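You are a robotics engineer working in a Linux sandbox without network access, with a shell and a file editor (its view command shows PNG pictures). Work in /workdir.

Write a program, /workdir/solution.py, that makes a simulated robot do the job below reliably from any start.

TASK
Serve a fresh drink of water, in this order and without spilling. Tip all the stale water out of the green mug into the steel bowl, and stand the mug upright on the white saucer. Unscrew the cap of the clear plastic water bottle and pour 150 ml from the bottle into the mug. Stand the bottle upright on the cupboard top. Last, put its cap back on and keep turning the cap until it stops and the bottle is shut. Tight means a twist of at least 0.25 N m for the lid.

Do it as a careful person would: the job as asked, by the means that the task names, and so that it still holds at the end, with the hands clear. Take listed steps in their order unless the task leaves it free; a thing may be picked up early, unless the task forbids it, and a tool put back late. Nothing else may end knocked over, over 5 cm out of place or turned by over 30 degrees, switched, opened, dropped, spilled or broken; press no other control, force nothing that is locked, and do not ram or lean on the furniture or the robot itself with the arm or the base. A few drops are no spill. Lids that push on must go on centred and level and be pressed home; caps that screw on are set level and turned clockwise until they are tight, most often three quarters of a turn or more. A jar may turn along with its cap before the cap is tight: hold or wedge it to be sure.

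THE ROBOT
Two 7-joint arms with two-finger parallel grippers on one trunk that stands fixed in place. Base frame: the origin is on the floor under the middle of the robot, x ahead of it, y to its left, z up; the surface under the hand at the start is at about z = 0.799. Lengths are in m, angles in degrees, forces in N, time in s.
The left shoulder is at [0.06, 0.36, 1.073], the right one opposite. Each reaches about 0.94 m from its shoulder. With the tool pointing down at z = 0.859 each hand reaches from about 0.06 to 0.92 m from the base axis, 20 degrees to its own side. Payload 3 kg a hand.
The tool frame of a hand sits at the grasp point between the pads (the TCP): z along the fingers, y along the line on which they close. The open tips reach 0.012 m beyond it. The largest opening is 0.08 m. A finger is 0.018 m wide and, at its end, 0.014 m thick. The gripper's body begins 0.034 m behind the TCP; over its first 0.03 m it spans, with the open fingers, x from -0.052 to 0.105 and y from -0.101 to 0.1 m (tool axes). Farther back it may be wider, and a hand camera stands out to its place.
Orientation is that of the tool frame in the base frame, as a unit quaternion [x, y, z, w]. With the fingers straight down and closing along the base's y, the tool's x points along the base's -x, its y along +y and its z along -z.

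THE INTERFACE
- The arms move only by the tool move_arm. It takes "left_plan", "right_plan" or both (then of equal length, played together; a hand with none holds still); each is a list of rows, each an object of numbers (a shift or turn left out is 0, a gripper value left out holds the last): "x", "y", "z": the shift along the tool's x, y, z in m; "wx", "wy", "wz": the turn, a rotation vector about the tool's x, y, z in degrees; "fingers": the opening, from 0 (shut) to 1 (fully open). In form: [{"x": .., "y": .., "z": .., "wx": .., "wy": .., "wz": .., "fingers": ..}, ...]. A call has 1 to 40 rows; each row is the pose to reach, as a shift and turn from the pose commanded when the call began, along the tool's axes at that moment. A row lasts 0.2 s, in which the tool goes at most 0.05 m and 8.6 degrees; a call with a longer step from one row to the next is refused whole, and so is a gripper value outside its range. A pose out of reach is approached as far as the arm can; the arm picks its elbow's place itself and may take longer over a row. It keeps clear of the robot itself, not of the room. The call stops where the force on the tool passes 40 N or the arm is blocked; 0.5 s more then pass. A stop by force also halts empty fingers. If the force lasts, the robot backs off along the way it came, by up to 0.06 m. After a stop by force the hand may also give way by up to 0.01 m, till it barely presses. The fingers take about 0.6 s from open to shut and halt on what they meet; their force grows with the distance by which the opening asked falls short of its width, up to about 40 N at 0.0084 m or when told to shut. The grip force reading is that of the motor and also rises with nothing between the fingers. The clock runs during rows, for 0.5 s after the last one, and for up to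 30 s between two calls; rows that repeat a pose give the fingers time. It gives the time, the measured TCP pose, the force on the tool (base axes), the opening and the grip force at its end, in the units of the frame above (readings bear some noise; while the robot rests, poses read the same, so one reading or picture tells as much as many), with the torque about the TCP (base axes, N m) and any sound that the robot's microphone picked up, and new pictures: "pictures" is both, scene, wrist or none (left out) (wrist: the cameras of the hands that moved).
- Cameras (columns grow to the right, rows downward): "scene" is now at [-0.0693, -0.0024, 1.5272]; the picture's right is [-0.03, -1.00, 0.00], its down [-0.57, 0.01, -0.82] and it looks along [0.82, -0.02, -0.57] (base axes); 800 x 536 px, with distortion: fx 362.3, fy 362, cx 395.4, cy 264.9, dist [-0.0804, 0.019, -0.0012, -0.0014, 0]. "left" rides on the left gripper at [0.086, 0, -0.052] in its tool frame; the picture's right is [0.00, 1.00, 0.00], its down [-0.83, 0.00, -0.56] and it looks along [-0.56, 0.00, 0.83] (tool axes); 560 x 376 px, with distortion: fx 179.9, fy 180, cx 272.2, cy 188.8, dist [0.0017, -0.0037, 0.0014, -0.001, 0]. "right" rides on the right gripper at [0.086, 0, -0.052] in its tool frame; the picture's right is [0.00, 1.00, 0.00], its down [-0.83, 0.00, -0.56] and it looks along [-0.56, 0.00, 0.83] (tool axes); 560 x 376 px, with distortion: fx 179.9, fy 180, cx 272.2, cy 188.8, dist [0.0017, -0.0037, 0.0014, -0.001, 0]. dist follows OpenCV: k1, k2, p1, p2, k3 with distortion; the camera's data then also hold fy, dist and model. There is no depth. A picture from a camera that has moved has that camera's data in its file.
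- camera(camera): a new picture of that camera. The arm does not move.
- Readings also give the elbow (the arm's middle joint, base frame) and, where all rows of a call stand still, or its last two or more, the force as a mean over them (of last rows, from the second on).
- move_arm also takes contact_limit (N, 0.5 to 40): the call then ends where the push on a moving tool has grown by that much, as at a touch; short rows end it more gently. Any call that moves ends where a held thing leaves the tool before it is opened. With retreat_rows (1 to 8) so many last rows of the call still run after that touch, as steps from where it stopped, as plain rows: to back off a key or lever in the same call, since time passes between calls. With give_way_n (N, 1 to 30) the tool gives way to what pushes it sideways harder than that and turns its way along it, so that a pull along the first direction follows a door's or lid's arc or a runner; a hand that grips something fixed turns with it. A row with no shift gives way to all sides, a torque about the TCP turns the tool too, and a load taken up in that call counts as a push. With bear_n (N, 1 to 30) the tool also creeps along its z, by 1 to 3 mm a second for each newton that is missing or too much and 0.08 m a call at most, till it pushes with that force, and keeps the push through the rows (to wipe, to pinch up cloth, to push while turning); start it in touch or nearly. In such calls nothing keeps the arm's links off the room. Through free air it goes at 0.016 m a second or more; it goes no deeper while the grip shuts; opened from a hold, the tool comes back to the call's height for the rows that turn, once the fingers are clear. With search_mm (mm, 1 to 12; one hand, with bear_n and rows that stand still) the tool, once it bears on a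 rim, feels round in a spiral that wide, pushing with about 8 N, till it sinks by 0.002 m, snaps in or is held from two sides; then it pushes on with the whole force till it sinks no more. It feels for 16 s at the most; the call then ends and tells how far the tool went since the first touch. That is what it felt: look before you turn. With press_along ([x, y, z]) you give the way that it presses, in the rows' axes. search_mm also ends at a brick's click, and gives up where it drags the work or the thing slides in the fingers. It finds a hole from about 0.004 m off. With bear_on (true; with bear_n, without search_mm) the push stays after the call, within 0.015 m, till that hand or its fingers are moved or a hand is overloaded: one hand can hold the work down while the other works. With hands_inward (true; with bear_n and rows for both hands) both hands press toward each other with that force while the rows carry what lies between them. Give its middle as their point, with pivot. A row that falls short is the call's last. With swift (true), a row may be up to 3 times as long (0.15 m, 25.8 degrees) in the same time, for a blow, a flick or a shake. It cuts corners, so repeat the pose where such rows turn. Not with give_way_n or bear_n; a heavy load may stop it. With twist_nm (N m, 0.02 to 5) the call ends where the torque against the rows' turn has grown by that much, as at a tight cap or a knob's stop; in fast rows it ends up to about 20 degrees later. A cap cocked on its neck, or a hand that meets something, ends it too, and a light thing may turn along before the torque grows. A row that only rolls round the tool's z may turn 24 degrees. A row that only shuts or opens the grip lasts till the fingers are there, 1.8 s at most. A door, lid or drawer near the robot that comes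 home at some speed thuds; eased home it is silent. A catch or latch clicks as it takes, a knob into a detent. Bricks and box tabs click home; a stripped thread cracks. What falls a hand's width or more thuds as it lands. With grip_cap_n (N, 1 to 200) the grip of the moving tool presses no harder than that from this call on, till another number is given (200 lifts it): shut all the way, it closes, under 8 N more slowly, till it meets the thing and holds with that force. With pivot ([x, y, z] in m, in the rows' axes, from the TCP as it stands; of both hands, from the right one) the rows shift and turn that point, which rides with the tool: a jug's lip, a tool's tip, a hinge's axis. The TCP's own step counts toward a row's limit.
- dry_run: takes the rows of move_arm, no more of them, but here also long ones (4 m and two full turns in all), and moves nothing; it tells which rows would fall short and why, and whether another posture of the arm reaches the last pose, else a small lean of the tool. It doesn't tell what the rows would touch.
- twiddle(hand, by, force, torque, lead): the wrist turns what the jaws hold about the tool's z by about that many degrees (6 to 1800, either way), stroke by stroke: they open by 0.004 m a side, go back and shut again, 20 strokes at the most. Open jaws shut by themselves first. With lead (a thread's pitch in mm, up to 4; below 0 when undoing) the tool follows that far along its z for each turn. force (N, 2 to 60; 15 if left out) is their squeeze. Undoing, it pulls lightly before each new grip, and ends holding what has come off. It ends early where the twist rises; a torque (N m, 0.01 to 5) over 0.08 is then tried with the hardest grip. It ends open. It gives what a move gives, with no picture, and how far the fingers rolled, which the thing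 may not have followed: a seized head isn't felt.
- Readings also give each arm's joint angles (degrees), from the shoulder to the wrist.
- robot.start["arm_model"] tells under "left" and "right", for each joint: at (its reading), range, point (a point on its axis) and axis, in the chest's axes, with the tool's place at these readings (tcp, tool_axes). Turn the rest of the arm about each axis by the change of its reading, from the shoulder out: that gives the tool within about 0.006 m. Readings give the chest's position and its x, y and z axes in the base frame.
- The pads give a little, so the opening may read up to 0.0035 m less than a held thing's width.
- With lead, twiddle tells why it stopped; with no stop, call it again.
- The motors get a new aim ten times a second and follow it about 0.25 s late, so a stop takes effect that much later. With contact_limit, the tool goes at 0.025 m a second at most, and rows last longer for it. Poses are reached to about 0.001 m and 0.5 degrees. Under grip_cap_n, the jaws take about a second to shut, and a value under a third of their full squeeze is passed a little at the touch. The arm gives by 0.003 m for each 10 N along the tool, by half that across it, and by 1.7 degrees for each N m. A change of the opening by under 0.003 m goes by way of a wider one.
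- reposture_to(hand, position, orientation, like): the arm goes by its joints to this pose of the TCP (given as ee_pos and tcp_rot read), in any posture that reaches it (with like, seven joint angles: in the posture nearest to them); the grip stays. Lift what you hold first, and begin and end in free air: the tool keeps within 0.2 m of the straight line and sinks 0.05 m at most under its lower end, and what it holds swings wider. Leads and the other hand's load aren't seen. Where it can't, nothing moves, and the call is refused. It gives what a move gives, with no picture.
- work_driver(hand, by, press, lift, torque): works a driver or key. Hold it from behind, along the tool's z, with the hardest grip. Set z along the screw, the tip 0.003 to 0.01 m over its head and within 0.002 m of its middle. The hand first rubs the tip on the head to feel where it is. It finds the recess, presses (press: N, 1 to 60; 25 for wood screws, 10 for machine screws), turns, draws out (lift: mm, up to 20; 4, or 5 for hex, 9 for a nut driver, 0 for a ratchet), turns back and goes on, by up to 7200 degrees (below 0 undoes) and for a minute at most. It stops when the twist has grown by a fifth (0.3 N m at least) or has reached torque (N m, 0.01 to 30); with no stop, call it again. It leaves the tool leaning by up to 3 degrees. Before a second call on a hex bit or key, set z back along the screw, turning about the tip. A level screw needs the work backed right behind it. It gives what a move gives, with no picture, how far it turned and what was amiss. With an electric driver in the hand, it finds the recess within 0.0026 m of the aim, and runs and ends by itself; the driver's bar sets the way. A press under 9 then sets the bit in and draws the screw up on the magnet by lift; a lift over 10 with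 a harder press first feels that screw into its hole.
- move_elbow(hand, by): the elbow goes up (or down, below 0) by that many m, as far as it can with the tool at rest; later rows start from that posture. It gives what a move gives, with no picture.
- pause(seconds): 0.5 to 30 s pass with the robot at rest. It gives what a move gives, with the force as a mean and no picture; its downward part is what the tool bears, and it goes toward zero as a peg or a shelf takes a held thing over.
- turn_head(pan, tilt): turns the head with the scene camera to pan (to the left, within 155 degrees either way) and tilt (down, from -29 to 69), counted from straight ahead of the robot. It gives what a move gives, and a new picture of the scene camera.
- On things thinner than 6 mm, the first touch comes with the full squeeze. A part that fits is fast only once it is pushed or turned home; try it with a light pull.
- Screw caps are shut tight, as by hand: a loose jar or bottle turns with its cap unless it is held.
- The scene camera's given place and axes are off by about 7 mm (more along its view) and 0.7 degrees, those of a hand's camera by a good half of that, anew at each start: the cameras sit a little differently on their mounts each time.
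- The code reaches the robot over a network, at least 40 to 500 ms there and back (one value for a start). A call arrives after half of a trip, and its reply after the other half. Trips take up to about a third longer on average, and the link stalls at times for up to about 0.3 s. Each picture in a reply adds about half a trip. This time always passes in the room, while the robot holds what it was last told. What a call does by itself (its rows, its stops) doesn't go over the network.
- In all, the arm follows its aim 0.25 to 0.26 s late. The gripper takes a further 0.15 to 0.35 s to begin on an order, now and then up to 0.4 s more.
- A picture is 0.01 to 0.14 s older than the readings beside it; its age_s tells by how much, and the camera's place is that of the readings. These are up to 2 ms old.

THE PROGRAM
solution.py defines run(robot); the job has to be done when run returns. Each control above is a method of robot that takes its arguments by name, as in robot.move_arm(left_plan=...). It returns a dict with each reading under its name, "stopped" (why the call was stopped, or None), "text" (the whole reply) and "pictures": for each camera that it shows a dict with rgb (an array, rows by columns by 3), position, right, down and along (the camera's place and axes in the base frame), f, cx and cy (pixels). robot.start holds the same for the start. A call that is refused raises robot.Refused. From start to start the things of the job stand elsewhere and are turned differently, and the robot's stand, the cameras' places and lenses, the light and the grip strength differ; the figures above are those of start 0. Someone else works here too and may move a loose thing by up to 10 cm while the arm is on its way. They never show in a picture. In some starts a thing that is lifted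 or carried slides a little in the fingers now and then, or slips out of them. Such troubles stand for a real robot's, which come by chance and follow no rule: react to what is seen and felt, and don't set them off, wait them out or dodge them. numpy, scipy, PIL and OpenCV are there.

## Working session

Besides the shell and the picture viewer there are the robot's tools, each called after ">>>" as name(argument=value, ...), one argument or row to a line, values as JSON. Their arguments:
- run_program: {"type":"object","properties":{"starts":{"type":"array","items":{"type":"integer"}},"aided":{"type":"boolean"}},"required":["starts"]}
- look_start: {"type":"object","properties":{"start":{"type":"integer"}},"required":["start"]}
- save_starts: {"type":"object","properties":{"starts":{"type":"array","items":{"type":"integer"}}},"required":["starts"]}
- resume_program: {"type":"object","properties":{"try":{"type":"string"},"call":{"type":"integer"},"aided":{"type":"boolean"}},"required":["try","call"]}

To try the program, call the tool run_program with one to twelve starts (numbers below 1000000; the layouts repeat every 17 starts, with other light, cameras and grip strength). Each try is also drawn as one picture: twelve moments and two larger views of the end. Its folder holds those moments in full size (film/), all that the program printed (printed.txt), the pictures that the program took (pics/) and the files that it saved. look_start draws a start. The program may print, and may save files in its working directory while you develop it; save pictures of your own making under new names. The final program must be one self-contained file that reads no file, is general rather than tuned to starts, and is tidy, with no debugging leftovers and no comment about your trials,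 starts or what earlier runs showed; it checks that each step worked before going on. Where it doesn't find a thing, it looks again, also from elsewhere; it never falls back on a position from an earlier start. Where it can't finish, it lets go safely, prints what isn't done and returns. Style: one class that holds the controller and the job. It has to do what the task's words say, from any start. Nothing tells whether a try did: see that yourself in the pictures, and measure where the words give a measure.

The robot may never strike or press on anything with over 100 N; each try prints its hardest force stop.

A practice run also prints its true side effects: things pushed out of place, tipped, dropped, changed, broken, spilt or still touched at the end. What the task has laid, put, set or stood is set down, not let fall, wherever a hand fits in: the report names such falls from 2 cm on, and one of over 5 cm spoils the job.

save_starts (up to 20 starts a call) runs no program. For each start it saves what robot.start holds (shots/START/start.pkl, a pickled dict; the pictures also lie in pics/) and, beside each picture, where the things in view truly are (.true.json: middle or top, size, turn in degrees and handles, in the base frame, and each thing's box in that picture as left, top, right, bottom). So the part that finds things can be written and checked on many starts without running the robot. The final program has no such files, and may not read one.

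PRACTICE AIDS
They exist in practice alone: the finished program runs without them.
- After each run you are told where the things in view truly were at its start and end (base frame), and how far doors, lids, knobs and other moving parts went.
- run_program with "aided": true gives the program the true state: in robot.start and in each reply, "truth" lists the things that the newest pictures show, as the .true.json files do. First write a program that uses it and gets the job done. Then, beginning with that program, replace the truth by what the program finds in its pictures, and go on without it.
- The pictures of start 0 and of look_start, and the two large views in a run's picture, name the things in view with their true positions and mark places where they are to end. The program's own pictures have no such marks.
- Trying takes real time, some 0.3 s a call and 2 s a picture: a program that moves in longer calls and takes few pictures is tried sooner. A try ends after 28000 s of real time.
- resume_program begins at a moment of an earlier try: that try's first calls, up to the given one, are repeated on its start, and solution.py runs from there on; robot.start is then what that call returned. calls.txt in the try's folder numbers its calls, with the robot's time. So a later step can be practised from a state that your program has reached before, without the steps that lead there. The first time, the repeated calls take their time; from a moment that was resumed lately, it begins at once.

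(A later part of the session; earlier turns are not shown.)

```bash
cd /workdir; sed -n 1,420p dev/job.py
```

```text
"""Serve a fresh drink of water with a two-armed robot."""
import itertools
import math
from types import SimpleNamespace

import cv2
import numpy as np
from scipy.ndimage import binary_closing, binary_opening, find_objects, gaussian_filter1d, label, maximum_filter
from scipy.spatial.transform import Rotation

TABLE = 0.80                # height of the cupboard top
HIGH = 1.2                  # a tool this high is clear of all that stands there
LOOKOUTS = ((0.68, 0.06, 0.27), (0.72, 0.06, 0.4), (0.78, -0.02, 0.2), (0.66, 0.12, 0.34))    # x, y, hands aside
ROW_TIME = 0.2
NEWTON_PER_ML = 0.00981
DRINK_ML = 150
ENOUGH_ML = 138             # less than this is topped up
DRIBBLE_ML = 2              # what still runs out while the bottle is raised again
TIGHT_NM = 0.5
ATTEMPTS = 10
OTHER = {'left': 'right', 'right': 'left'}
OUTWARD = {'left': 1, 'right': -1}
CAMERAS = ('left', 'right', 'scene')
LOOSE = ('mug', 'bottle', 'saucer', 'bowl')

# Things as upright cylinders: offset along the heading, radius, height.
SHAPES = {
    'mug': [(0, 0.040, 0.095), (0.052, 0.012, 0.087), (0.066, 0.012, 0.087)],
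    'bottle': [(0, 0.033, 0.15), (0, 0.024, 0.18), (0, 0.017, 0.216)],
    'bowl': [(0, 0.082, 0.071)],
    'saucer': [(0, 0.075, 0.02)],
    'kettle': [(0, 0.115, 0.05), (0, 0.085, 0.24), (0.09, 0.022, 0.205), (0.12, 0.022, 0.205)],
}
LIPS = {'mug': (0.039, 0.095), 'bottle': (0.012, 0.213)}    # radius, height
CAP_SEAT = np.array([0, 0, 0.203, 0])       # the tight cap's edge above the bottle's foot
SQUEEZES = {'mug': (200, 0.004), 'bottle': (33, 0.008)}     # most grip force, and how far the width may be off
MOST_SLIDE = {'mug': 0.009, 'bottle': 0.014}    # beyond this the thing is gripped anew
UNSEEN_SLIDE = {'mug': 0.0, 'bottle': 0.04}     # the slide to reckon with when its mark is out of sight
WELL = 0.006                # height of the saucer's well
ML_PER_DEGREE = 23          # what the bottle gives for each further degree of tilt
WEIGHING_ML = 16            # scatter of a weighing that lasts one second

# What the cameras go by: the rims of flat things (material, radius, height),
# the curves of handles (material, radii, heights), the least fit that counts,
# and the outline of an open finger's pad in a plane across the hand camera's view.
RIMS = {'saucer': ('plain', 0.0755, 0.02), 'bowl': ('plain', 0.081, 0.0685), 'kettle': ('dark', 0.058, 0.214)}
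HANDLES = {
    'mug': ('green', (0.05, 0.06, 0.068, 0.072, 0.071, 0.066, 0.058),
            (0.081, 0.079, 0.072, 0.06, 0.048, 0.037, 0.027)),
    'kettle': ('dark', (0.09, 0.105, 0.122, 0.124, 0.124, 0.11), (0.198, 0.195, 0.17, 0.13, 0.09, 0.063)),
}
LEAST_FIT = {'mug': 0.3, 'saucer': 0.3, 'bowl': 0.25, 'kettle': 0.3, 'cap': 0.5,
             'label': 0.4, 'label top': 0.11, 'neck': 0.12}
THIN = ('label', 'label top', 'neck')       # marks that are fine lines
PAD = np.array([(0.0391, 0.0302), (0.0494, 0.0302), (0.0567, 0.044),
                (0.0501, 0.0544), (0.0417, 0.0544), (0.0367, 0.04)])
PAD_DEPTH = 0.095

# Carried things and the hand as spheres: x, y, z, radius.
RING = [(math.cos(a), math.sin(a)) for a in np.arange(10) * math.pi / 5]
LOADS = {
    'mug': [(0, 0, 0.039, 0.039), (0, 0, 0.056, 0.039)]
    + [(0.06, 0, z, 0.016) for z in (0.03, 0.05, 0.07)]
    + [(0.038 * c, 0.038 * s, z, 0.002) for c, s in RING for z in (0.002, 0.093)],
    'bottle': [(0, 0, z, 0.032) for z in (0.032, 0.06, 0.09, 0.12)]
    + [(0, 0, 0.15, 0.025), (0, 0, 0.175, 0.019), (0, 0, 0.198, 0.015)]
    + [(0.03 * c, 0.03 * s, 0.002, 0.002) for c, s in RING],
    'cap': [(0, 0, 0.008, 0.016)],
}
HAND = (
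    [(0, y, -0.064, 0.03) for y in np.linspace(-0.072, 0.072, 7)]
    + [(x, y, -0.048, 0.015) for x in (-0.008, 0.008) for y in (-0.088, 0.088)]
    + [(-0.032, 0, -0.05, 0.02), (-0.032, 0, -0.075, 0.02)]
    + [(0.09, 0, -0.06, 0.03), (0.05, 0, -0.075, 0.02)]
    + [(0, 0, z, 0.046) for z in (-0.125, -0.16, -0.2, -0.24)]
    + [(0, y, -0.125, 0.028) for y in (-0.065, 0.065)]
)
FINGER = [(0.007, 0.003, 0.010), (0.011, -0.014, 0.012), (0.016, -0.028, 0.013)]


def shift(x=0.0, y=0.0, z=0.0):
    pose = np.eye(4)
    pose[:3, 3] = x, y, z
    return pose


def turn(axis, degrees):
    pose = np.eye(4)
    pose[:3, :3] = Rotation.from_euler(axis, degrees, degrees=True).as_matrix()
    return pose


def frame(place):
    """Upright frames for places: x, y, height above the cupboard top, heading."""
    place = np.asarray(place, float)
    angle = np.radians(place[..., 3])
    poses = np.zeros(place.shape[:-1] + (4, 4))
    poses[..., 0, 0] = poses[..., 1, 1] = np.cos(angle)
    poses[..., 1, 0] = np.sin(angle)
    poses[..., 0, 1] = -np.sin(angle)
    poses[..., 2, 2] = poses[..., 3, 3] = 1
    poses[..., :3, 3] = place[..., :3] + (0, 0, TABLE)
    return poses


def toward(degrees):
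    return np.stack([np.cos(np.radians(degrees)), np.sin(np.radians(degrees))], -1)


def bearing(vector):
    return np.degrees(np.arctan2(vector[..., 1], vector[..., 0]))


def wrap(degrees):
    return (degrees + 180) % 360 - 180


def ramp(values, low, high):
    return np.clip((values - low) / (high - low), 0, 1)


def lattice(reach, step):
    """Offsets out to that reach along x, y and z."""
    counts = np.round(np.divide(reach, step))
    return np.stack(np.meshgrid(*[np.arange(-n, n + 1) * step for n in counts], indexing='ij'), -1)


def climb(rate, centre, reach, step):
    """The point near the centre that rates highest, found on ever finer lattices."""
    while step > 0.0002:
        points = centre + lattice(reach, step).reshape(-1, 3)
        centre = points[rate(points, step).argmax()]
        reach, step = 1.5 * step * np.sign(reach), step / 2
    return centre


SIDEWAYS = turn('y', 90) @ turn('z', 180)       # fingers ahead, camera on top
DOWNWARD = turn('y', 180)                       # fingers down, camera behind
MUG_GRIP = shift(-0.007, 0, 0.07) @ turn('y', 3) @ SIDEWAYS
BOTTLE_GRIP = shift(-0.001, 0, 0.07) @ SIDEWAYS
LIFT = np.array([0, 0, 0.025, 0])               # how high things are carried
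CAP_GRIP = shift(0, 0, 0.013) @ DOWNWARD


class Waiter:
    """Sees, plans, moves, and does the job with that.

    A step that does not work raises RuntimeError; the job then frees the
    hands, looks again and goes on from what it finds.
    """

    def __init__(self, robot):
        self.robot = robot
        self.readings = dict(robot.start)
        self.arms = {hand: self.arm_model(hand) for hand in OTHER}
        self.holds = {hand: self.hold(DOWNWARD) for hand in OTHER}
        self.places = {}        # thing: x, y, height of its foot, heading
        self.fixtures = [(0.8, 0, 0.3, 0.8, 0, TABLE + 0.27)]       # further obstacles, the cupboard first
        self.front = None       # x of the cupboard's front edge
        self.random = np.random.default_rng(0)
        self.mug_emptied = False
        self.poured = 0.0
        self.full = None        # weight of the open bottle before the pour
        self.cap = 'tight'      # or 'loose', or 'off'
        self.doubts = {}        # thing: covariance of its x and y
        self.lookouts = itertools.cycle(LOOKOUTS)
        self.aside = None       # how far to the side of a spot a hand stands to watch it
        self.opened = None      # how cap and bottle stood when they parted
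        self.mounts = {}        # camera: how far it sits from its given place
        self.woods = {}         # camera: the colour of the cupboard top in its pictures
        self.overview = None    # the views and obstacles of the last survey

    # ------------------------------------------------------------ kinematics

    def arm_model(self, hand):
        model = self.robot.start['arm_model'][hand]
        chest = np.array(self.robot.start['chest position'])
        axes = np.array(model['axis']) / np.linalg.norm(model['axis'], axis=1)[:, None]
        cross = np.cross(np.eye(3), axes[:, None])
        tool = shift(*(chest + model['tcp']))
        tool[:3, :3] = Rotation.from_matrix(np.transpose(model['tool_axes'])).as_matrix()
        low, high = np.radians(model['range']).T
        return SimpleNamespace(zero=np.radians(model['at']), axes=axes, cross=cross, tool=tool,
                               points=chest + model['point'], low=low, high=high)

    def shoulder(self, hand):
        return self.arms[hand].points[0, :2]

    def wrist(self, hand, poses):
        """About where the wrist is at these tool poses, counted from the shoulder."""
        return (poses @ shift(z=-0.21))[..., :3, 3] - self.arms[hand].points[0]

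    def forward(self, hand, joints):
        """Tool poses, joint axes and joint places for many postures at once."""
        arm = self.arms[hand]
        angle = (joints - arm.zero)[..., None, None]
        turns = np.eye(3) + np.sin(angle) * arm.cross + (1 - np.cos(angle)) * (arm.cross @ arm.cross)
        links = np.tile(np.eye(4), (len(joints), 7, 1, 1))
        links[..., :3, :3] = turns
        links[..., :3, 3] = arm.points - (turns @ arm.points[..., None])[..., 0]
        for k in range(1, 7):
            links[:, k] = links[:, k - 1] @ links[:, k]
        axes = (links[..., :3, :3] @ arm.axes[..., None])[..., 0]
        points = (links[..., :3, :3] @ arm.points[..., None])[..., 0] + links[..., :3, 3]
        return links[:, 6] @ arm.tool, axes, points

    def solve(self, hand, pose, joints, rounds):
        """Least joint motion to a pose, as the arm does it; also which postures got there."""
        arm = self.arms[hand]
        for _ in range(rounds):
            tools, axes, points = self.forward(hand, joints)
            twist = tools[:, :3, :3] @ pose[:3, :3].T
            spin = (twist - twist.swapaxes(1, 2))[:, (1, 2, 0), (2, 0, 1)]
            error = np.hstack([pose[:3, 3] - tools[:, :3, 3], 0.15 * spin])
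            size = np.linalg.norm(error, axis=1) + (np.trace(twist, axis1=1, axis2=2) < 1) * 0.1
            if size.max() < 0.0003:
                break
            jacobian = np.concatenate([np.cross(axes, tools[:, None, :3, 3] - points), 0.3 * axes], 2)
            damping = (1e-5 + 0.1 * size ** 2)[:, None, None] * np.eye(6)
            step = jacobian @ np.linalg.solve(jacobian.swapaxes(1, 2) @ jacobian + damping, error[..., None])
            joints = np.clip(joints + step[..., 0], arm.low, arm.high)
        return joints, size < 0.002

    def arm_spheres(self, hand, joints):
        _, axes, points = self.forward(hand, joints)
        elbow, wrist, plate = points[:, 3], points[:, 4], -OUTWARD[hand] * axes[:, 5]
        forearm = [wrist + share * (elbow - wrist) for share in (0, 0.25, 0.5, 0.75, 1)]
        centres = forearm + [wrist + 0.075 * plate, forearm[1] + 0.06 * plate, (wrist + points[:, 6]) / 2]
        return np.stack(centres, 1), np.array([0.06, 0.06, 0.06, 0.065, 0.085, 0.055, 0.045, 0.05])

    # ------------------------------------------------------------- clearance

    @staticmethod
    def hold(grip, opening=0.08, name=None, heading=0.0):
        """How a hand stands to a frame, and the thing in that frame that it carries, if any."""
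        fingers = [(0, side * (opening / 2 + y), z, r) for y, z, r in FINGER for side in (-1, 1)]
        load = None
        if name:
            load = np.array(LOADS[name])
            seen = np.linalg.inv(grip) @ turn('z', heading)
            load[:, :3] = load[:, :3] @ seen[:3, :3].T + seen[:3, 3]
        return SimpleNamespace(grip=grip, opening=opening, name=name, heading=heading,
                               spheres=np.array(HAND + fingers), load=load, lifted=False, seat=None, slide=0.0)

    def body(self, hand, loaded=True):
        """An arm, its hand and its load as they stand: centres and radii of spheres."""
        links, radii = self.arm_spheres(hand, self.joints(hand))
        spheres = self.hold(DOWNWARD, self.width(hand)).spheres
        if loaded and self.holds[hand].name:
            spheres = np.vstack([spheres, self.holds[hand].load])
        return np.vstack([links[0], self.centres(self.pose(hand), spheres)]), np.r_[radii, spheres[:, 3]]

    def blocks(self, ignore=()):
        """Obstacles as rounded boxes: x, y, half length, half width, rounding, top."""
        blocks = list(self.fixtures)
        for name, (x, y, foot, heading) in self.places.items():
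            if name in SHAPES and name not in ignore:
                blocks += [(*((x, y) + offset * toward(heading)), 0, 0, radius, TABLE + foot + height)
                           for offset, radius, height in SHAPES[name]]
        return np.array(blocks)

    @staticmethod
    def centres(poses, spheres):
        return spheres[:, :3] @ poses[..., :3, :3].swapaxes(-1, -2) + poses[..., None, :3, 3]

    @staticmethod
    def gap(centres, radii, blocks):
        x, y, z = (centres[..., None, k] for k in range(3))
        beside = np.hypot(np.maximum(np.abs(x - blocks[:, 0]) - blocks[:, 2], 0),
                          np.maximum(np.abs(y - blocks[:, 1]) - blocks[:, 3], 0)) - blocks[:, 4]
        above = z - blocks[:, 5]
        apart = np.hypot(np.maximum(beside, 0), np.maximum(above, 0)) + np.minimum(np.maximum(beside, above), 0)
        return (apart.min(-1) - radii).min(-1)

    def clearance(self, poses, hold, ignore=()):
        """Free space round the hand and its load at each tool pose. The load may stand."""
        blocks = self.blocks((*ignore, hold.name))
        blocks[0, 5] -= 0.01
        gap = self.gap(self.centres(poses, hold.spheres), hold.spheres[:, 3], blocks)
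        if hold.name:
            blocks[0, 5] -= 0.02
            gap = np.minimum(gap, self.gap(self.centres(poses, hold.load), hold.load[:, 3], blocks))
        return gap

    @staticmethod
    def crowding(gap):
        return (np.maximum(0.03 - gap, 0) / 0.03) ** 2

    def strain(self, hand, poses, joints, ignore=()):
        """For each starting posture, how hard the arm finds a path; infinite if it cannot follow."""
        arm, blocks, spheres = self.arms[hand], self.blocks(ignore), self.holds[hand].spheres
        others, other_radii = self.body(OTHER[hand], loaded=False)
        costs, alive = np.full(len(joints), np.inf), np.arange(len(joints))
        worst = np.zeros(len(joints))
        for pose in self.spread(poses, 0.04, 12):
            joints, reached = self.solve(hand, pose, joints, 8)
            centres, radii = self.arm_spheres(hand, joints)
            apart = np.linalg.norm(centres[:, :, None] - others, axis=-1) - other_radii - radii[:, None]
            hands = np.linalg.norm(self.centres(pose, spheres)[:, None] - others, axis=-1) \
                - other_radii - spheres[:, 3:]
            gap = np.minimum(self.gap(centres, radii, blocks), np.minimum(apart.min((1, 2)), hands.min()) - 0.01)
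            margin = np.degrees(np.minimum(joints - arm.low, arm.high - joints).min(1))
            elbow = centres[:, 4] - arm.points[0]
            awkward = 3 * np.maximum(0.2 - elbow[:, 2], 0) + 3 * np.maximum(-OUTWARD[hand] * elbow[:, 1] - 0.1, 0)
            worst = np.maximum(worst, np.maximum(1 - margin / 15, 0) ** 2 + 2 * self.crowding(gap) + awkward)
            keep = reached & (gap > 0)
            joints, alive, worst = joints[keep], alive[keep], worst[keep]
            if not len(alive):
                break
        costs[alive] = worst
        return costs

    def best_posture(self, hand, poses, ignore=()):
        """The posture at the first pose from which the whole path is easiest, and its strain."""
        arm, now = self.arms[hand], self.joints(hand)
        seeds = self.random.uniform(arm.low, arm.high, (90, 7))
        seeds[:, :3] = np.radians(self.random.uniform((-60, 0, -80), (60, 70, 80), (90, 3)))
        joints, reached = self.solve(hand, poses[0], np.vstack([now, seeds]), 40)
        joints = joints[reached]
        if not len(joints):
            return None, np.inf
        costs = self.strain(hand, poses, joints, ignore) + 0.03 * np.abs(joints - now).sum(1)
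        return joints[costs.argmin()], costs.min()

    # ----------------------------------------------------------------- paths

    @staticmethod
    def spread(poses, step, degrees):
        """The poses with enough others between them."""
        path = [poses[0]]
        for first, second in zip(poses[:-1], poses[1:]):
            change = np.linalg.inv(first) @ second
            spin = Rotation.from_matrix(change[:3, :3]).as_rotvec()
            count = math.ceil(max(np.linalg.norm(change[:3, 3]) / step,
                                  np.degrees(np.linalg.norm(spin)) / degrees) - 1e-3)
            for share in np.arange(1, count + 1) / max(count, 1):
                part = shift(*(share * change[:3, 3]))
                part[:3, :3] = Rotation.from_rotvec(share * spin).as_matrix()
                path.append(first @ part)

    def route(self, hand, hold, start, goal):
        """Tool poses of a low, short and free way between two places, or None."""
        start, goal = np.asarray(start, float), np.asarray(goal, float)
        lowest = min(start[2], goal[2])
        heights = sorted({max(h, lowest) for h in (0, 0.045, 0.1, 0.15, 0.25, start[2], goal[2])})
        detours = [(0, 0)] + [d * toward(a) for d in (0.06, 0.13, 0.2) for a in range(0, 360, 45)]
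        ways = []
        for height, detour, share in itertools.product(heights, detours, (0.5, 0, 1)):
            up, over = start.copy(), goal.copy()
            up[2], over[2] = max(start[2], height), max(goal[2], height)
            via = (up + over) / 2 + (*detour, 0, (share - 0.5) * (goal[3] - start[3]))
            ways.append((start, up, via, over, goal))
        ways = np.array(ways)
        efforts = np.linalg.norm(np.diff(ways, axis=1) * (1, 1, 1, 0.001), axis=-1).sum(1)
        if hold.name:
            efforts += 3 * ways[:, 2, 2] + 3 * np.maximum(self.front + 0.02 - ways[:, 2, 0], 0)
        least = min(0.005, self.clearance(frame([start, goal]) @ hold.grip, hold).min() - 0.002)
        best, best_cost = None, np.inf
        for k in np.argsort(efforts, kind='stable'):
            if efforts[k] >= best_cost:
                break
            along = np.r_[0, np.cumsum(np.linalg.norm(np.diff(ways[k], axis=0) * (1, 1, 1, 0.002), axis=1))]
            marks = np.unique(np.r_[along, np.arange(0, along[-1], 0.02)].round(4))
            poses = frame(np.stack([np.interp(marks, along, column) for column in ways[k].T], 1)) @ hold.grip
            gaps = self.clearance(poses, hold)
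            stretch = np.maximum(np.linalg.norm(self.wrist(hand, poses), axis=1) - 0.74, 0)
            cost = efforts[k] + (0.1 * self.crowding(gaps) + 3 * stretch).sum()
            if gaps.min() >= least and cost < best_cost:
                best, best_cost = poses, cost
        return best

    def overhead(self, hand, hold, place):
        """The place from which the hand comes down to this one: high, and at an easy reach."""
        tool = (frame(place) @ hold.grip)[:3, 3]
        ray = tool[:2] - self.shoulder(hand)
        reach = np.linalg.norm(ray)
        return place + np.r_[ray * (np.clip(reach, 0.55, 0.68) / reach - 1), HIGH - tool[2], 0]

    def tilted(self, hold, lip, heading, way, tilt):
        """Tool poses that tip the load about its lip, at x, y and heights; way 1 is to the left."""
        radius, height = LIPS[hold.name]
        places = np.stack(np.broadcast_arrays(*lip, heading), -1)
        return frame(places) @ turn('x', -way * tilt) @ shift(0, -way * radius, -height) @ hold.grip

    def tipping(self, hold, target, heading, way, tilts, sweep=0.0):
        """A pouring path with the lip as low as there is room; it comes in from sweep away."""
        heights = np.arange(0.36, 0.12, -0.005)
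        spots, lows = [], []
        for tilt in tilts:
            back = sweep * (1 - math.sin(math.radians(min(tilt * 1.4, 90))))
            spots.append(target - back * toward(heading + 90 * way))
            poses = self.tilted(hold, (*spots[-1], heights), heading, way, tilt)
            free = (self.clearance(poses, hold) > 0.02) & (poses[:, 2, 3] > TABLE + 0.115)
            lows.append(heights[max(np.cumprod(free).sum() - 1, 0)])
        lows = np.maximum.accumulate(lows[::-1])[::-1]
        return np.array([self.tilted(hold, (*spot, low), heading, way, tilt)
                         for spot, low, tilt in zip(spots, lows, tilts)])

    # ---------------------------------------------------------------- motion

    def call(self, control, **arguments):
        try:
            reply = getattr(self.robot, control)(**arguments)
        except self.robot.Refused as refusal:
            raise RuntimeError(f'{control} was refused: {refusal}') from refusal
        self.readings.update(reply)
        return reply

    def pose(self, hand):
        pose = shift(*self.readings[hand + '_ee_pos'])
        pose[:3, :3] = Rotation.from_quat(self.readings[hand + '_tcp_rot']).as_matrix()
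        return pose

    def joints(self, hand):
        return np.radians([self.readings[hand + '_joint angles']])

    def width(self, hand):
        return self.readings[hand + '_gripper_width']
```

```bash
cd /workdir; sed -n 420,800p dev/job.py
```

```text
    @staticmethod
    def place_of(pose, hold):
        pose = pose @ np.linalg.inv(hold.grip)
        return np.r_[pose[:3, 3] - (0, 0, TABLE), bearing(pose[:3, 0])]

    def place(self, hand):
        return self.place_of(self.pose(hand), self.holds[hand])

    def lean(self, hand):
        """By how many degrees the load is tilted."""
        return math.degrees(math.acos(min((self.pose(hand) @ np.linalg.inv(self.holds[hand].grip))[2, 2], 1)))

    def move(self, hand, poses, speed=0.12, rate=35, fingers=None, batch=40, **options):
        """Follow the poses, with at most batch rows a call; False if the arm was stopped on the way."""
        path = self.spread([self.pose(hand), *poses], speed * ROW_TIME, rate * ROW_TIME)
        path = path[1:] if len(path) > 1 else path
        for part in np.array_split(path, math.ceil(len(path) / batch)):
            changes = np.linalg.inv(self.pose(hand)) @ part
            spins = Rotation.from_matrix(changes[:, :3, :3]).as_rotvec(degrees=True)
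            rows = [dict(zip(('x', 'y', 'z', 'wx', 'wy', 'wz'), row))
                    for row in np.hstack([changes[:, :3, 3], spins]).tolist()]
            if fingers is not None:
                rows = [dict(row, fingers=fingers / 0.08) for row in rows]
            if self.call('move_arm', **{hand + '_plan': rows}, **options)['stopped']:
                return False
        return True

    def follow(self, hand, poses, **options):
        """Follow a path through free air to its end, and check that the load is still there."""
        arrived = self.move(hand, poses, **options)
        self.check_load(hand)
        if not arrived:
            raise RuntimeError(f'the {hand} arm was stopped: {self.readings["stopped"]}')
        if np.linalg.norm(self.pose(hand)[:3, 3] - poses[-1][:3, 3]) > 0.015:
            raise RuntimeError(f'the {hand} arm fell short')

    def can_follow(self, hand, poses):
        return self.strain(hand, [self.pose(hand), *poses], self.joints(hand), [self.holds[hand].name])[0] < np.inf

    def way_to(self, hand, goal):
        start = self.place(hand)
        return self.route(hand, self.holds[hand], start, np.r_[goal[:3], start[3] + wrap(goal[3] - start[3])])

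    def travel(self, hand, goal, above=0.0, **options):
        """Go to a place by a free way, or only as far as that way stays above a height."""
        hold, path = self.holds[hand], self.way_to(hand, goal)
        if path is None:
            raise RuntimeError(f'there is no free way for the {hand} hand')
        path = path[:max(np.sum(path[:, 2, 3] > above), 1)]
        self.follow(hand, path, fingers=None if hold.name else hold.opening, **options)

    def is_low(self, hand):
        return self.pose(hand)[2, 3] < HIGH - 0.02

    def rise(self, hand):
        if self.is_low(hand):
            self.travel(hand, self.overhead(hand, self.holds[hand], self.place(hand)))

    def reposture(self, hand, pose, joints):
        self.call('reposture_to', hand=hand, position=pose[:3, 3].tolist(), like=np.degrees(joints).tolist(),
                  orientation=Rotation.from_matrix(pose[:3, :3]).as_quat().tolist())

    def grip(self, hand, opening, **options):
        self.call('move_arm', **{hand + '_plan': [{'fingers': opening / 0.08}]}, **options)
        return self.width(hand)

    def weigh(self, hand, seconds):
        """The mean weight on the hand over that time, taken in short spells."""
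        count = math.ceil(seconds / 2.5)
        return -np.mean([self.call('pause', seconds=seconds / count)[hand + '_mean force'][2] for _ in range(count)])

    def carried(self, name):
        return any(hold.name == name for hold in self.holds.values())

    def check_load(self, hand):
        hold = self.holds[hand]
        if hold.name and self.width(hand) < 0.6 * hold.opening:
            self.places[hold.name] = self.place(hand) * (1, 1, 0, 1)
            self.holds[hand] = self.hold(hold.grip, min(hold.opening + 0.03, 0.08))
            raise RuntimeError(f'the {hold.name} slipped out of the fingers')

    def watch(self, hand, spot):
        """Bring a hand to where its camera sees the spot from that hand's side."""
        self.rise(hand)
        if not self.holds[hand].name:
            self.holds[hand] = self.hold(DOWNWARD)
        ray = np.array([spot[0], spot[1] + self.aside * OUTWARD[hand]]) - self.shoulder(hand)
        tool = self.shoulder(hand) + ray * min(1, 0.68 / np.linalg.norm(ray))
        pose = frame((*tool, HIGH - TABLE, -80 * OUTWARD[hand])) @ DOWNWARD
        joints, strain = self.best_posture(hand, [pose])
        if strain == np.inf:
            raise RuntimeError(f'the {hand} hand finds no place to look from')
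        self.reposture(hand, pose, joints)

#SIGHT

    # ------------------------------------------------------ taking and putting

    def plan_take(self, hand, name, grip, opening, heading, onward):
        """The way in to a grip, in a posture that also suits the onward path; or None."""
        place = np.r_[self.places[name][:3], heading]
        waiting = self.hold(grip @ shift(z=-0.06), opening)
        way_in = self.route(hand, waiting, self.overhead(hand, waiting, place), place)
        if way_in is None:
            return None
        joints, strain = self.best_posture(hand, [*way_in, frame(place) @ grip, *onward], [name])
        if strain == np.inf:
            return None
        return SimpleNamespace(hand=hand, name=name, grip=grip, waiting=waiting, place=place,
                               entry=way_in[0], joints=joints, onward=onward, cost=strain)

    @staticmethod
    def cheapest(planner, options, tries):
        """The best plan that the planner makes of a few options: each a cost and its arguments."""
        best = None
        for cost, *arguments in sorted(options, key=lambda option: option[0])[:tries]:
            if cost == np.inf or (best and best.cost < cost + 0.5):
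                break
            plan = planner(*arguments)
            if plan:
                plan.cost += cost
                best = plan if best is None or plan.cost < best.cost else best
        return best

    def approach_gap(self, places, grip, opening, name):
        """Free space round a hand that closes in on the thing at each of the places."""
        poses = frame(places)[:, None] @ grip @ np.array([shift(z=-back) for back in (0, 0.03, 0.06)])
        return self.clearance(poses, self.hold(grip, opening), [name]).min(1)

    def aim(self, plan, exact):
        """Look again and give the place to grip the thing at, unless it was moved."""
        before = self.places[plan.name]
        if not self.look([plan.hand], plan.name) and exact:
            raise RuntimeError(f'the {plan.name} is not to be seen before the fingers')
        now = self.places[plan.name]
        if np.linalg.norm(now[:2] - plan.place[:2]) > 0.02 or abs(wrap(now[3] - before[3])) > 25:
            raise RuntimeError(f'the {plan.name} is no longer where it was')
        return np.r_[now[:3], plan.place[3]]

    def take(self, plan, width):
        """Close in on a thing, looking on the way, and grip it where it is that wide."""
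        hand, name = plan.hand, plan.name
        self.rise(hand)
        self.reposture(hand, plan.entry, plan.joints)
        self.holds[hand] = plan.waiting
        self.travel(hand, self.aim(plan, False), above=TABLE + LIPS[name][1] + 0.08)
        self.travel(hand, self.aim(plan, False), contact_limit=5)
        place = self.aim(plan, True)
        self.holds[hand] = self.hold(plan.grip, plan.waiting.opening)
        self.follow(hand, [frame(place) @ plan.grip @ shift(z=-0.045)])
        for _ in range(3):
            self.move(hand, [frame(place) @ plan.grip], speed=0.025, contact_limit=5)
            if plan.waiting.opening < width + 0.01:
                place = self.aim(plan, True)
            if np.linalg.norm(self.place(hand)[:3] - place[:3]) < 0.004:
                break
        else:
            raise RuntimeError(f'the fingers do not get round the {name}')
        self.close(hand, name, width)

    def close(self, hand, name, width):
        """Shut the fingers on the standing thing between them."""
        force, leeway = SQUEEZES[name]
        if abs(self.grip(hand, 0, grip_cap_n=force) - width) > leeway:
            raise RuntimeError(f'the fingers did not close on the {name}')
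        place = self.place(hand)
        heading = self.places[name][3] if name in HANDLES else place[3]
        self.holds[hand] = self.hold(self.holds[hand].grip, width, name, heading - place[3])
        self.places[name] = np.r_[place[:2], self.places[name][2], heading]

    def reseat(self, hand):
        """Measure how the load has slid since it was lifted, allow for that, and give the new part of it."""
        old = self.holds[hand]
        if old.seat is None:
            return 0.0
        seat = self.seat(hand, old.seat - (0, 0, 0.014), (0, 0.002, 0.02))
        slide = UNSEEN_SLIDE[old.name] if seat is None else -seat[2]
        if slide < 0.004:
            return 0.0
        new = self.holds[hand] = self.hold(shift(z=slide) @ old.grip, old.opening, old.name, old.heading)
        new.lifted, new.seat, new.slide = True, old.seat, old.slide + slide
        if new.slide > MOST_SLIDE[new.name]:
            raise RuntimeError(f'the {new.name} has slid too far in the fingers')
        return slide

    def lift(self, hand):
        """Raise the load to carrying height, and check that it hangs there."""
        self.holds[hand].seat = self.seat(hand, np.zeros(3), (0.007, 0.004, 0), margin=0.07)
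        self.holds[hand].lifted = True
        for _ in range(3):
            self.follow(hand, [frame(self.place(hand) * (1, 1, 0, 1) + LIFT) @ self.holds[hand].grip], speed=0.04)
            if not self.reseat(hand):
                break
        if self.weigh(hand, 1) < 1.5:
            raise RuntimeError(f'the {self.holds[hand].name} did not come up with the hand')

    def carry(self, hand, goals):
        """Take the load to the first of the goals, each a path, that the arm can follow to its end."""
        for path in goals:
            way = self.way_to(hand, self.place_of(path[0], self.holds[hand]))
            if way is not None and self.can_follow(hand, [*way, *path]):
                self.follow(hand, way)
                return path
        raise RuntimeError(f'the {self.holds[hand].name} cannot be brought where it is needed')

    def undisturbed(self, hand, name):
        """Whether the load still sits as it did, and the thing that it is taken to stands where it stood."""
        before = self.places[name]
        if not self.look([OTHER[hand]], name):
            raise RuntimeError(f'the {name} is not to be seen')
        return not self.reseat(hand) and np.linalg.norm(self.places[name][:2] - before[:2]) < 0.006

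    def carry_to(self, hand, name, goals):
        """Carry the load to a thing, and after it if it has been moved meanwhile."""
        for _ in range(4):
            path = self.carry(hand, goals(hand, self.holds[hand]))
            if self.undisturbed(hand, name):
                return path
        raise RuntimeError(f'the {name} does not stay in one place')

    def set_down(self, hand, level=0.0):
        """Lower the load straight down until it stands, and its weight is off the hand."""
        hold, place = self.holds[hand], self.place(hand)
        place[2] = level - hold.slide - 0.008
        reached = self.move(hand, [frame(place) @ hold.grip], speed=0.015, contact_limit=3)
        self.check_load(hand)
        if reached:
            raise RuntimeError(f'the {hold.name} did not come to stand')
        self.move(hand, [shift(z=-0.001) @ self.pose(hand)])
        self.places[hold.name] = self.place(hand) * (1, 1, 0, 1) + (0, 0, level, hold.heading)
        self.doubts[hold.name], hold.lifted = 0.003 ** 2 * np.eye(2), False

    def put_down(self, hand, place):
        """Stand the load on the cupboard top at that place, or else at the nearest with room."""
        hold, (spots, _) = self.holds[hand], self.spots('bottle' if self.holds[hand].name == 'bottle' else 'mug')
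        spots = np.vstack([place[:2], spots[np.argsort(np.linalg.norm(spots - place[:2], axis=1))]])
        places = np.c_[spots, np.zeros(len(spots)), np.full(len(spots), place[3])]
        places = places[self.clearance(frame(places) @ hold.grip, hold) > 0.002]
        self.carry(hand, ([frame(each + LIFT) @ hold.grip] for each in places[:30]))
        self.set_down(hand)

    def release(self, hand):
        hold = self.holds[hand]
        opening = min(hold.opening + 0.03 * bool(hold.name), 0.08)
        self.grip(hand, opening)
        if hold.name == 'bottle':
            self.shed_bottle(hand)
        self.holds[hand] = self.hold(hold.grip, opening)

    def shed_bottle(self, hand):
        """Wipe the open fingers down the bottle, whose thin wall can cling to a pad, till they bear no weight."""
        pose = self.pose(hand)
        for depth in (0.008, 0.011, 0.014):
            self.move(hand, [shift(z=-depth) @ pose], speed=0.025, contact_limit=12)
            self.move(hand, [shift(z=0.006) @ pose], speed=0.025)
            clings = self.weigh(hand, 2) > 0.7
            self.move(hand, [pose], speed=0.025)
            if not clings:
                return
        raise RuntimeError('the bottle clings to a finger')

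    def let_go(self, hand):
        """Open the fingers and draw the hand back from what was between them, as far as there is room."""
        self.release(hand)
        hold = self.holds[hand]
        poses = np.array([self.pose(hand) @ shift(z=-back) for back in (0.06, 0.04, 0.02, 0)])
        self.move(hand, [poses[np.minimum(self.clearance(poses, hold), 0.003).argmax()]], speed=0.06)

    def spots(self, name):
        """Places near the front edge with room for the thing, and how much room each has."""
        spots = np.array(list(itertools.product(self.front + np.arange(0.04, 0.2, 0.012),
                                                np.arange(-0.2, 0.4, 0.012))))
        centres = np.c_[spots, np.full(len(spots), TABLE)][:, None]
        room = self.gap(centres, SHAPES[name][0][1], self.blocks([name])[1:])
        keep = (room > 0.008) & self.is_bare(spots, name)
        room = np.minimum(room, spots[:, 0] - self.front - SHAPES[name][0][1] + 0.015)
        return spots[keep], room[keep]

    # --------------------------------------------------------------- the mug

    def mug_pours(self, hand, hold):
        """Ways to tip the mug over the bowl, the nearest to its middle first."""
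        ray = self.places['bowl'][:2] - self.shoulder(hand)
        way = -OUTWARD[hand]
        for short, swing in itertools.product((0.01, 0.025, 0.04), (25, 45, 0)):
            if np.linalg.norm(ray) - short < 0.935:
                heading = bearing(ray) - way * swing
                lip = self.places['bowl'][:2] - short * toward(bearing(ray)) - 0.012 * toward(heading + 90 * way)
                path = self.tipping(hold, lip, heading, way, np.arange(0, 121, 10))
                if path[-1, 2, 3] < TABLE + 0.25:
                    yield path

    def saucer_paths(self, hand, hold):
        """Ways down on to the saucer, the roomiest first."""
        saucer = self.places['saucer']
        swings = np.arange(-15, 76, 5)
        headings = bearing(saucer[:2] - self.shoulder(hand)) + OUTWARD[hand] * swings
        places = np.stack(np.broadcast_arrays(*saucer[:2], WELL, headings), 1)
        gaps = np.minimum(self.approach_gap(places + (0, 0, 0.02, 0), hold.grip, 0.08, 'mug'),
                          self.clearance(frame(places) @ hold.grip, hold, ['saucer']))
        costs = self.crowding(gaps) + 0.002 * np.abs(swings - 30)
        return [frame([places[k] + (0, 0, 0.035, 0), places[k]]) @ hold.grip
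                for k in np.argsort(costs) if gaps[k] > 0.004]

    def mug_onward(self, hand, hold, place):
        """The whole path of the gripped mug, by way of the bowl to the saucer; or None."""
        path, place = [], place + LIFT
        if not self.mug_emptied:
            pour = next(self.mug_pours(hand, hold), None)
            if pour is None:
                return None
            over_bowl = self.place_of(pour[0], hold)
            way = self.route(hand, hold, place, over_bowl)
            if way is None:
                return None
            path, place = [*way, *pour, *pour[::-1]], over_bowl
        for descent in self.saucer_paths(hand, hold)[:3]:
            way = self.route(hand, hold, place, self.place_of(descent[0], hold))
            if way is not None:
                return [*path, *way, *descent]
        return None

    def side_costs(self, hand, places):
        """How well the mug can be gripped from the side at these places and headings."""
        gaps = self.approach_gap(places, MUG_GRIP, 0.08, 'mug')
        rays = places[:, :2] - self.shoulder(hand)
        swings = OUTWARD[hand] * wrap(places[:, 3] - bearing(rays))
        return np.where(gaps > 0.008, self.crowding(gaps) + ((swings - 25) / 70) ** 2, np.inf)

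    def plan_mug_grip(self, hand, most_cost):
        """A grip round the mug's body with the handle on the far side, or None."""
        def planner(place):
            onward = self.mug_onward(hand, self.hold(MUG_GRIP, 0.078, 'mug', mug[3] - place[3]), place)
            return onward and self.plan_take(hand, 'mug', MUG_GRIP, 0.08, place[3], onward)

        mug = self.places['mug']
        turns = np.arange(-56, 57, 7.0)
        places = np.stack(np.broadcast_arrays(*mug[:3], wrap(mug[3] + turns)), 1)
        costs = self.side_costs(hand, places) + (turns / 100) ** 2
        return self.cheapest(planner, [option for option in zip(costs, places) if option[0] < most_cost], 4)

    def plan_pinch(self, goal):
        """A pinch on the rim from above that takes the mug to the goal, or None."""
        def planner(hand, grip, place):
            hold = self.hold(grip, 0.006, 'mug', mug[3] - place[3])
            way = self.route(hand, hold, place + LIFT, place + change + LIFT)
            plan = way is not None and self.plan_take(hand, 'mug', grip, 0.036, place[3], way)
            if plan:
                plan.cost += 5 * np.ptp(way[:, 2, 3])
            return plan

        mug = self.places['mug']
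        change = np.r_[goal[:2] - mug[:2], -mug[2], wrap(goal[3] - mug[3])]
        options = []
        for hand, lean, side in itertools.product(OTHER, (0, 20), (-1, 1)):
            grip = shift(0, side * 0.0365, 0.071) @ turn('y', -lean) @ DOWNWARD
            headings = np.arange(-240, 240, 15.0)
            headings = headings[np.abs(wrap(headings + side * 90 - mug[3])) > 45]
            places = np.stack(np.broadcast_arrays(*mug[:3], headings), 1)
            both = np.stack([places, places + change])
            gaps = np.minimum(*(self.approach_gap(each, grip, 0.036, 'mug') for each in both))
            wrists = self.wrist(hand, frame(both) @ grip)
            reach = np.linalg.norm(wrists, axis=-1).max(0)
            wound = np.abs(OUTWARD[hand] * (both[..., 3] - bearing(wrists)) + 45).max(0)
            costs = self.crowding(gaps) + 0.02 * lean + 8 * np.maximum(reach - 0.7, 0) + (wound / 200) ** 4
            costs[(gaps < 0.01) | (reach > 0.785) | (wound > 160)] = np.inf
            options += [(cost, hand, grip, place) for cost, place in zip(costs, places)]
        return self.cheapest(planner, options, 6)

    def plan_restaging(self, hand):
        """Where and how to move the mug so that this hand can grip its body, or None."""
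        mug = self.places['mug']
        spots, room = self.spots('mug')
        headings = np.arange(-40, 61, 10.0) * -OUTWARD[hand]
        places = np.array([(*spot, 0, heading) for spot in spots for heading in headings]).reshape(-1, 4)
        handles = places[:, 3] + np.clip(wrap(mug[3] - places[:, 3]), -30, 30)
        goals = np.c_[places[:, :3], handles]
        standing = self.hold(np.eye(4), name='mug')
        gaps = self.gap(self.centres(frame(goals), standing.load), standing.load[:, 3], self.blocks(['mug'])[1:])
        costs = self.side_costs(hand, places) + 2 * self.crowding(gaps) + np.abs(wrap(handles - mug[3])) / 400 \
```

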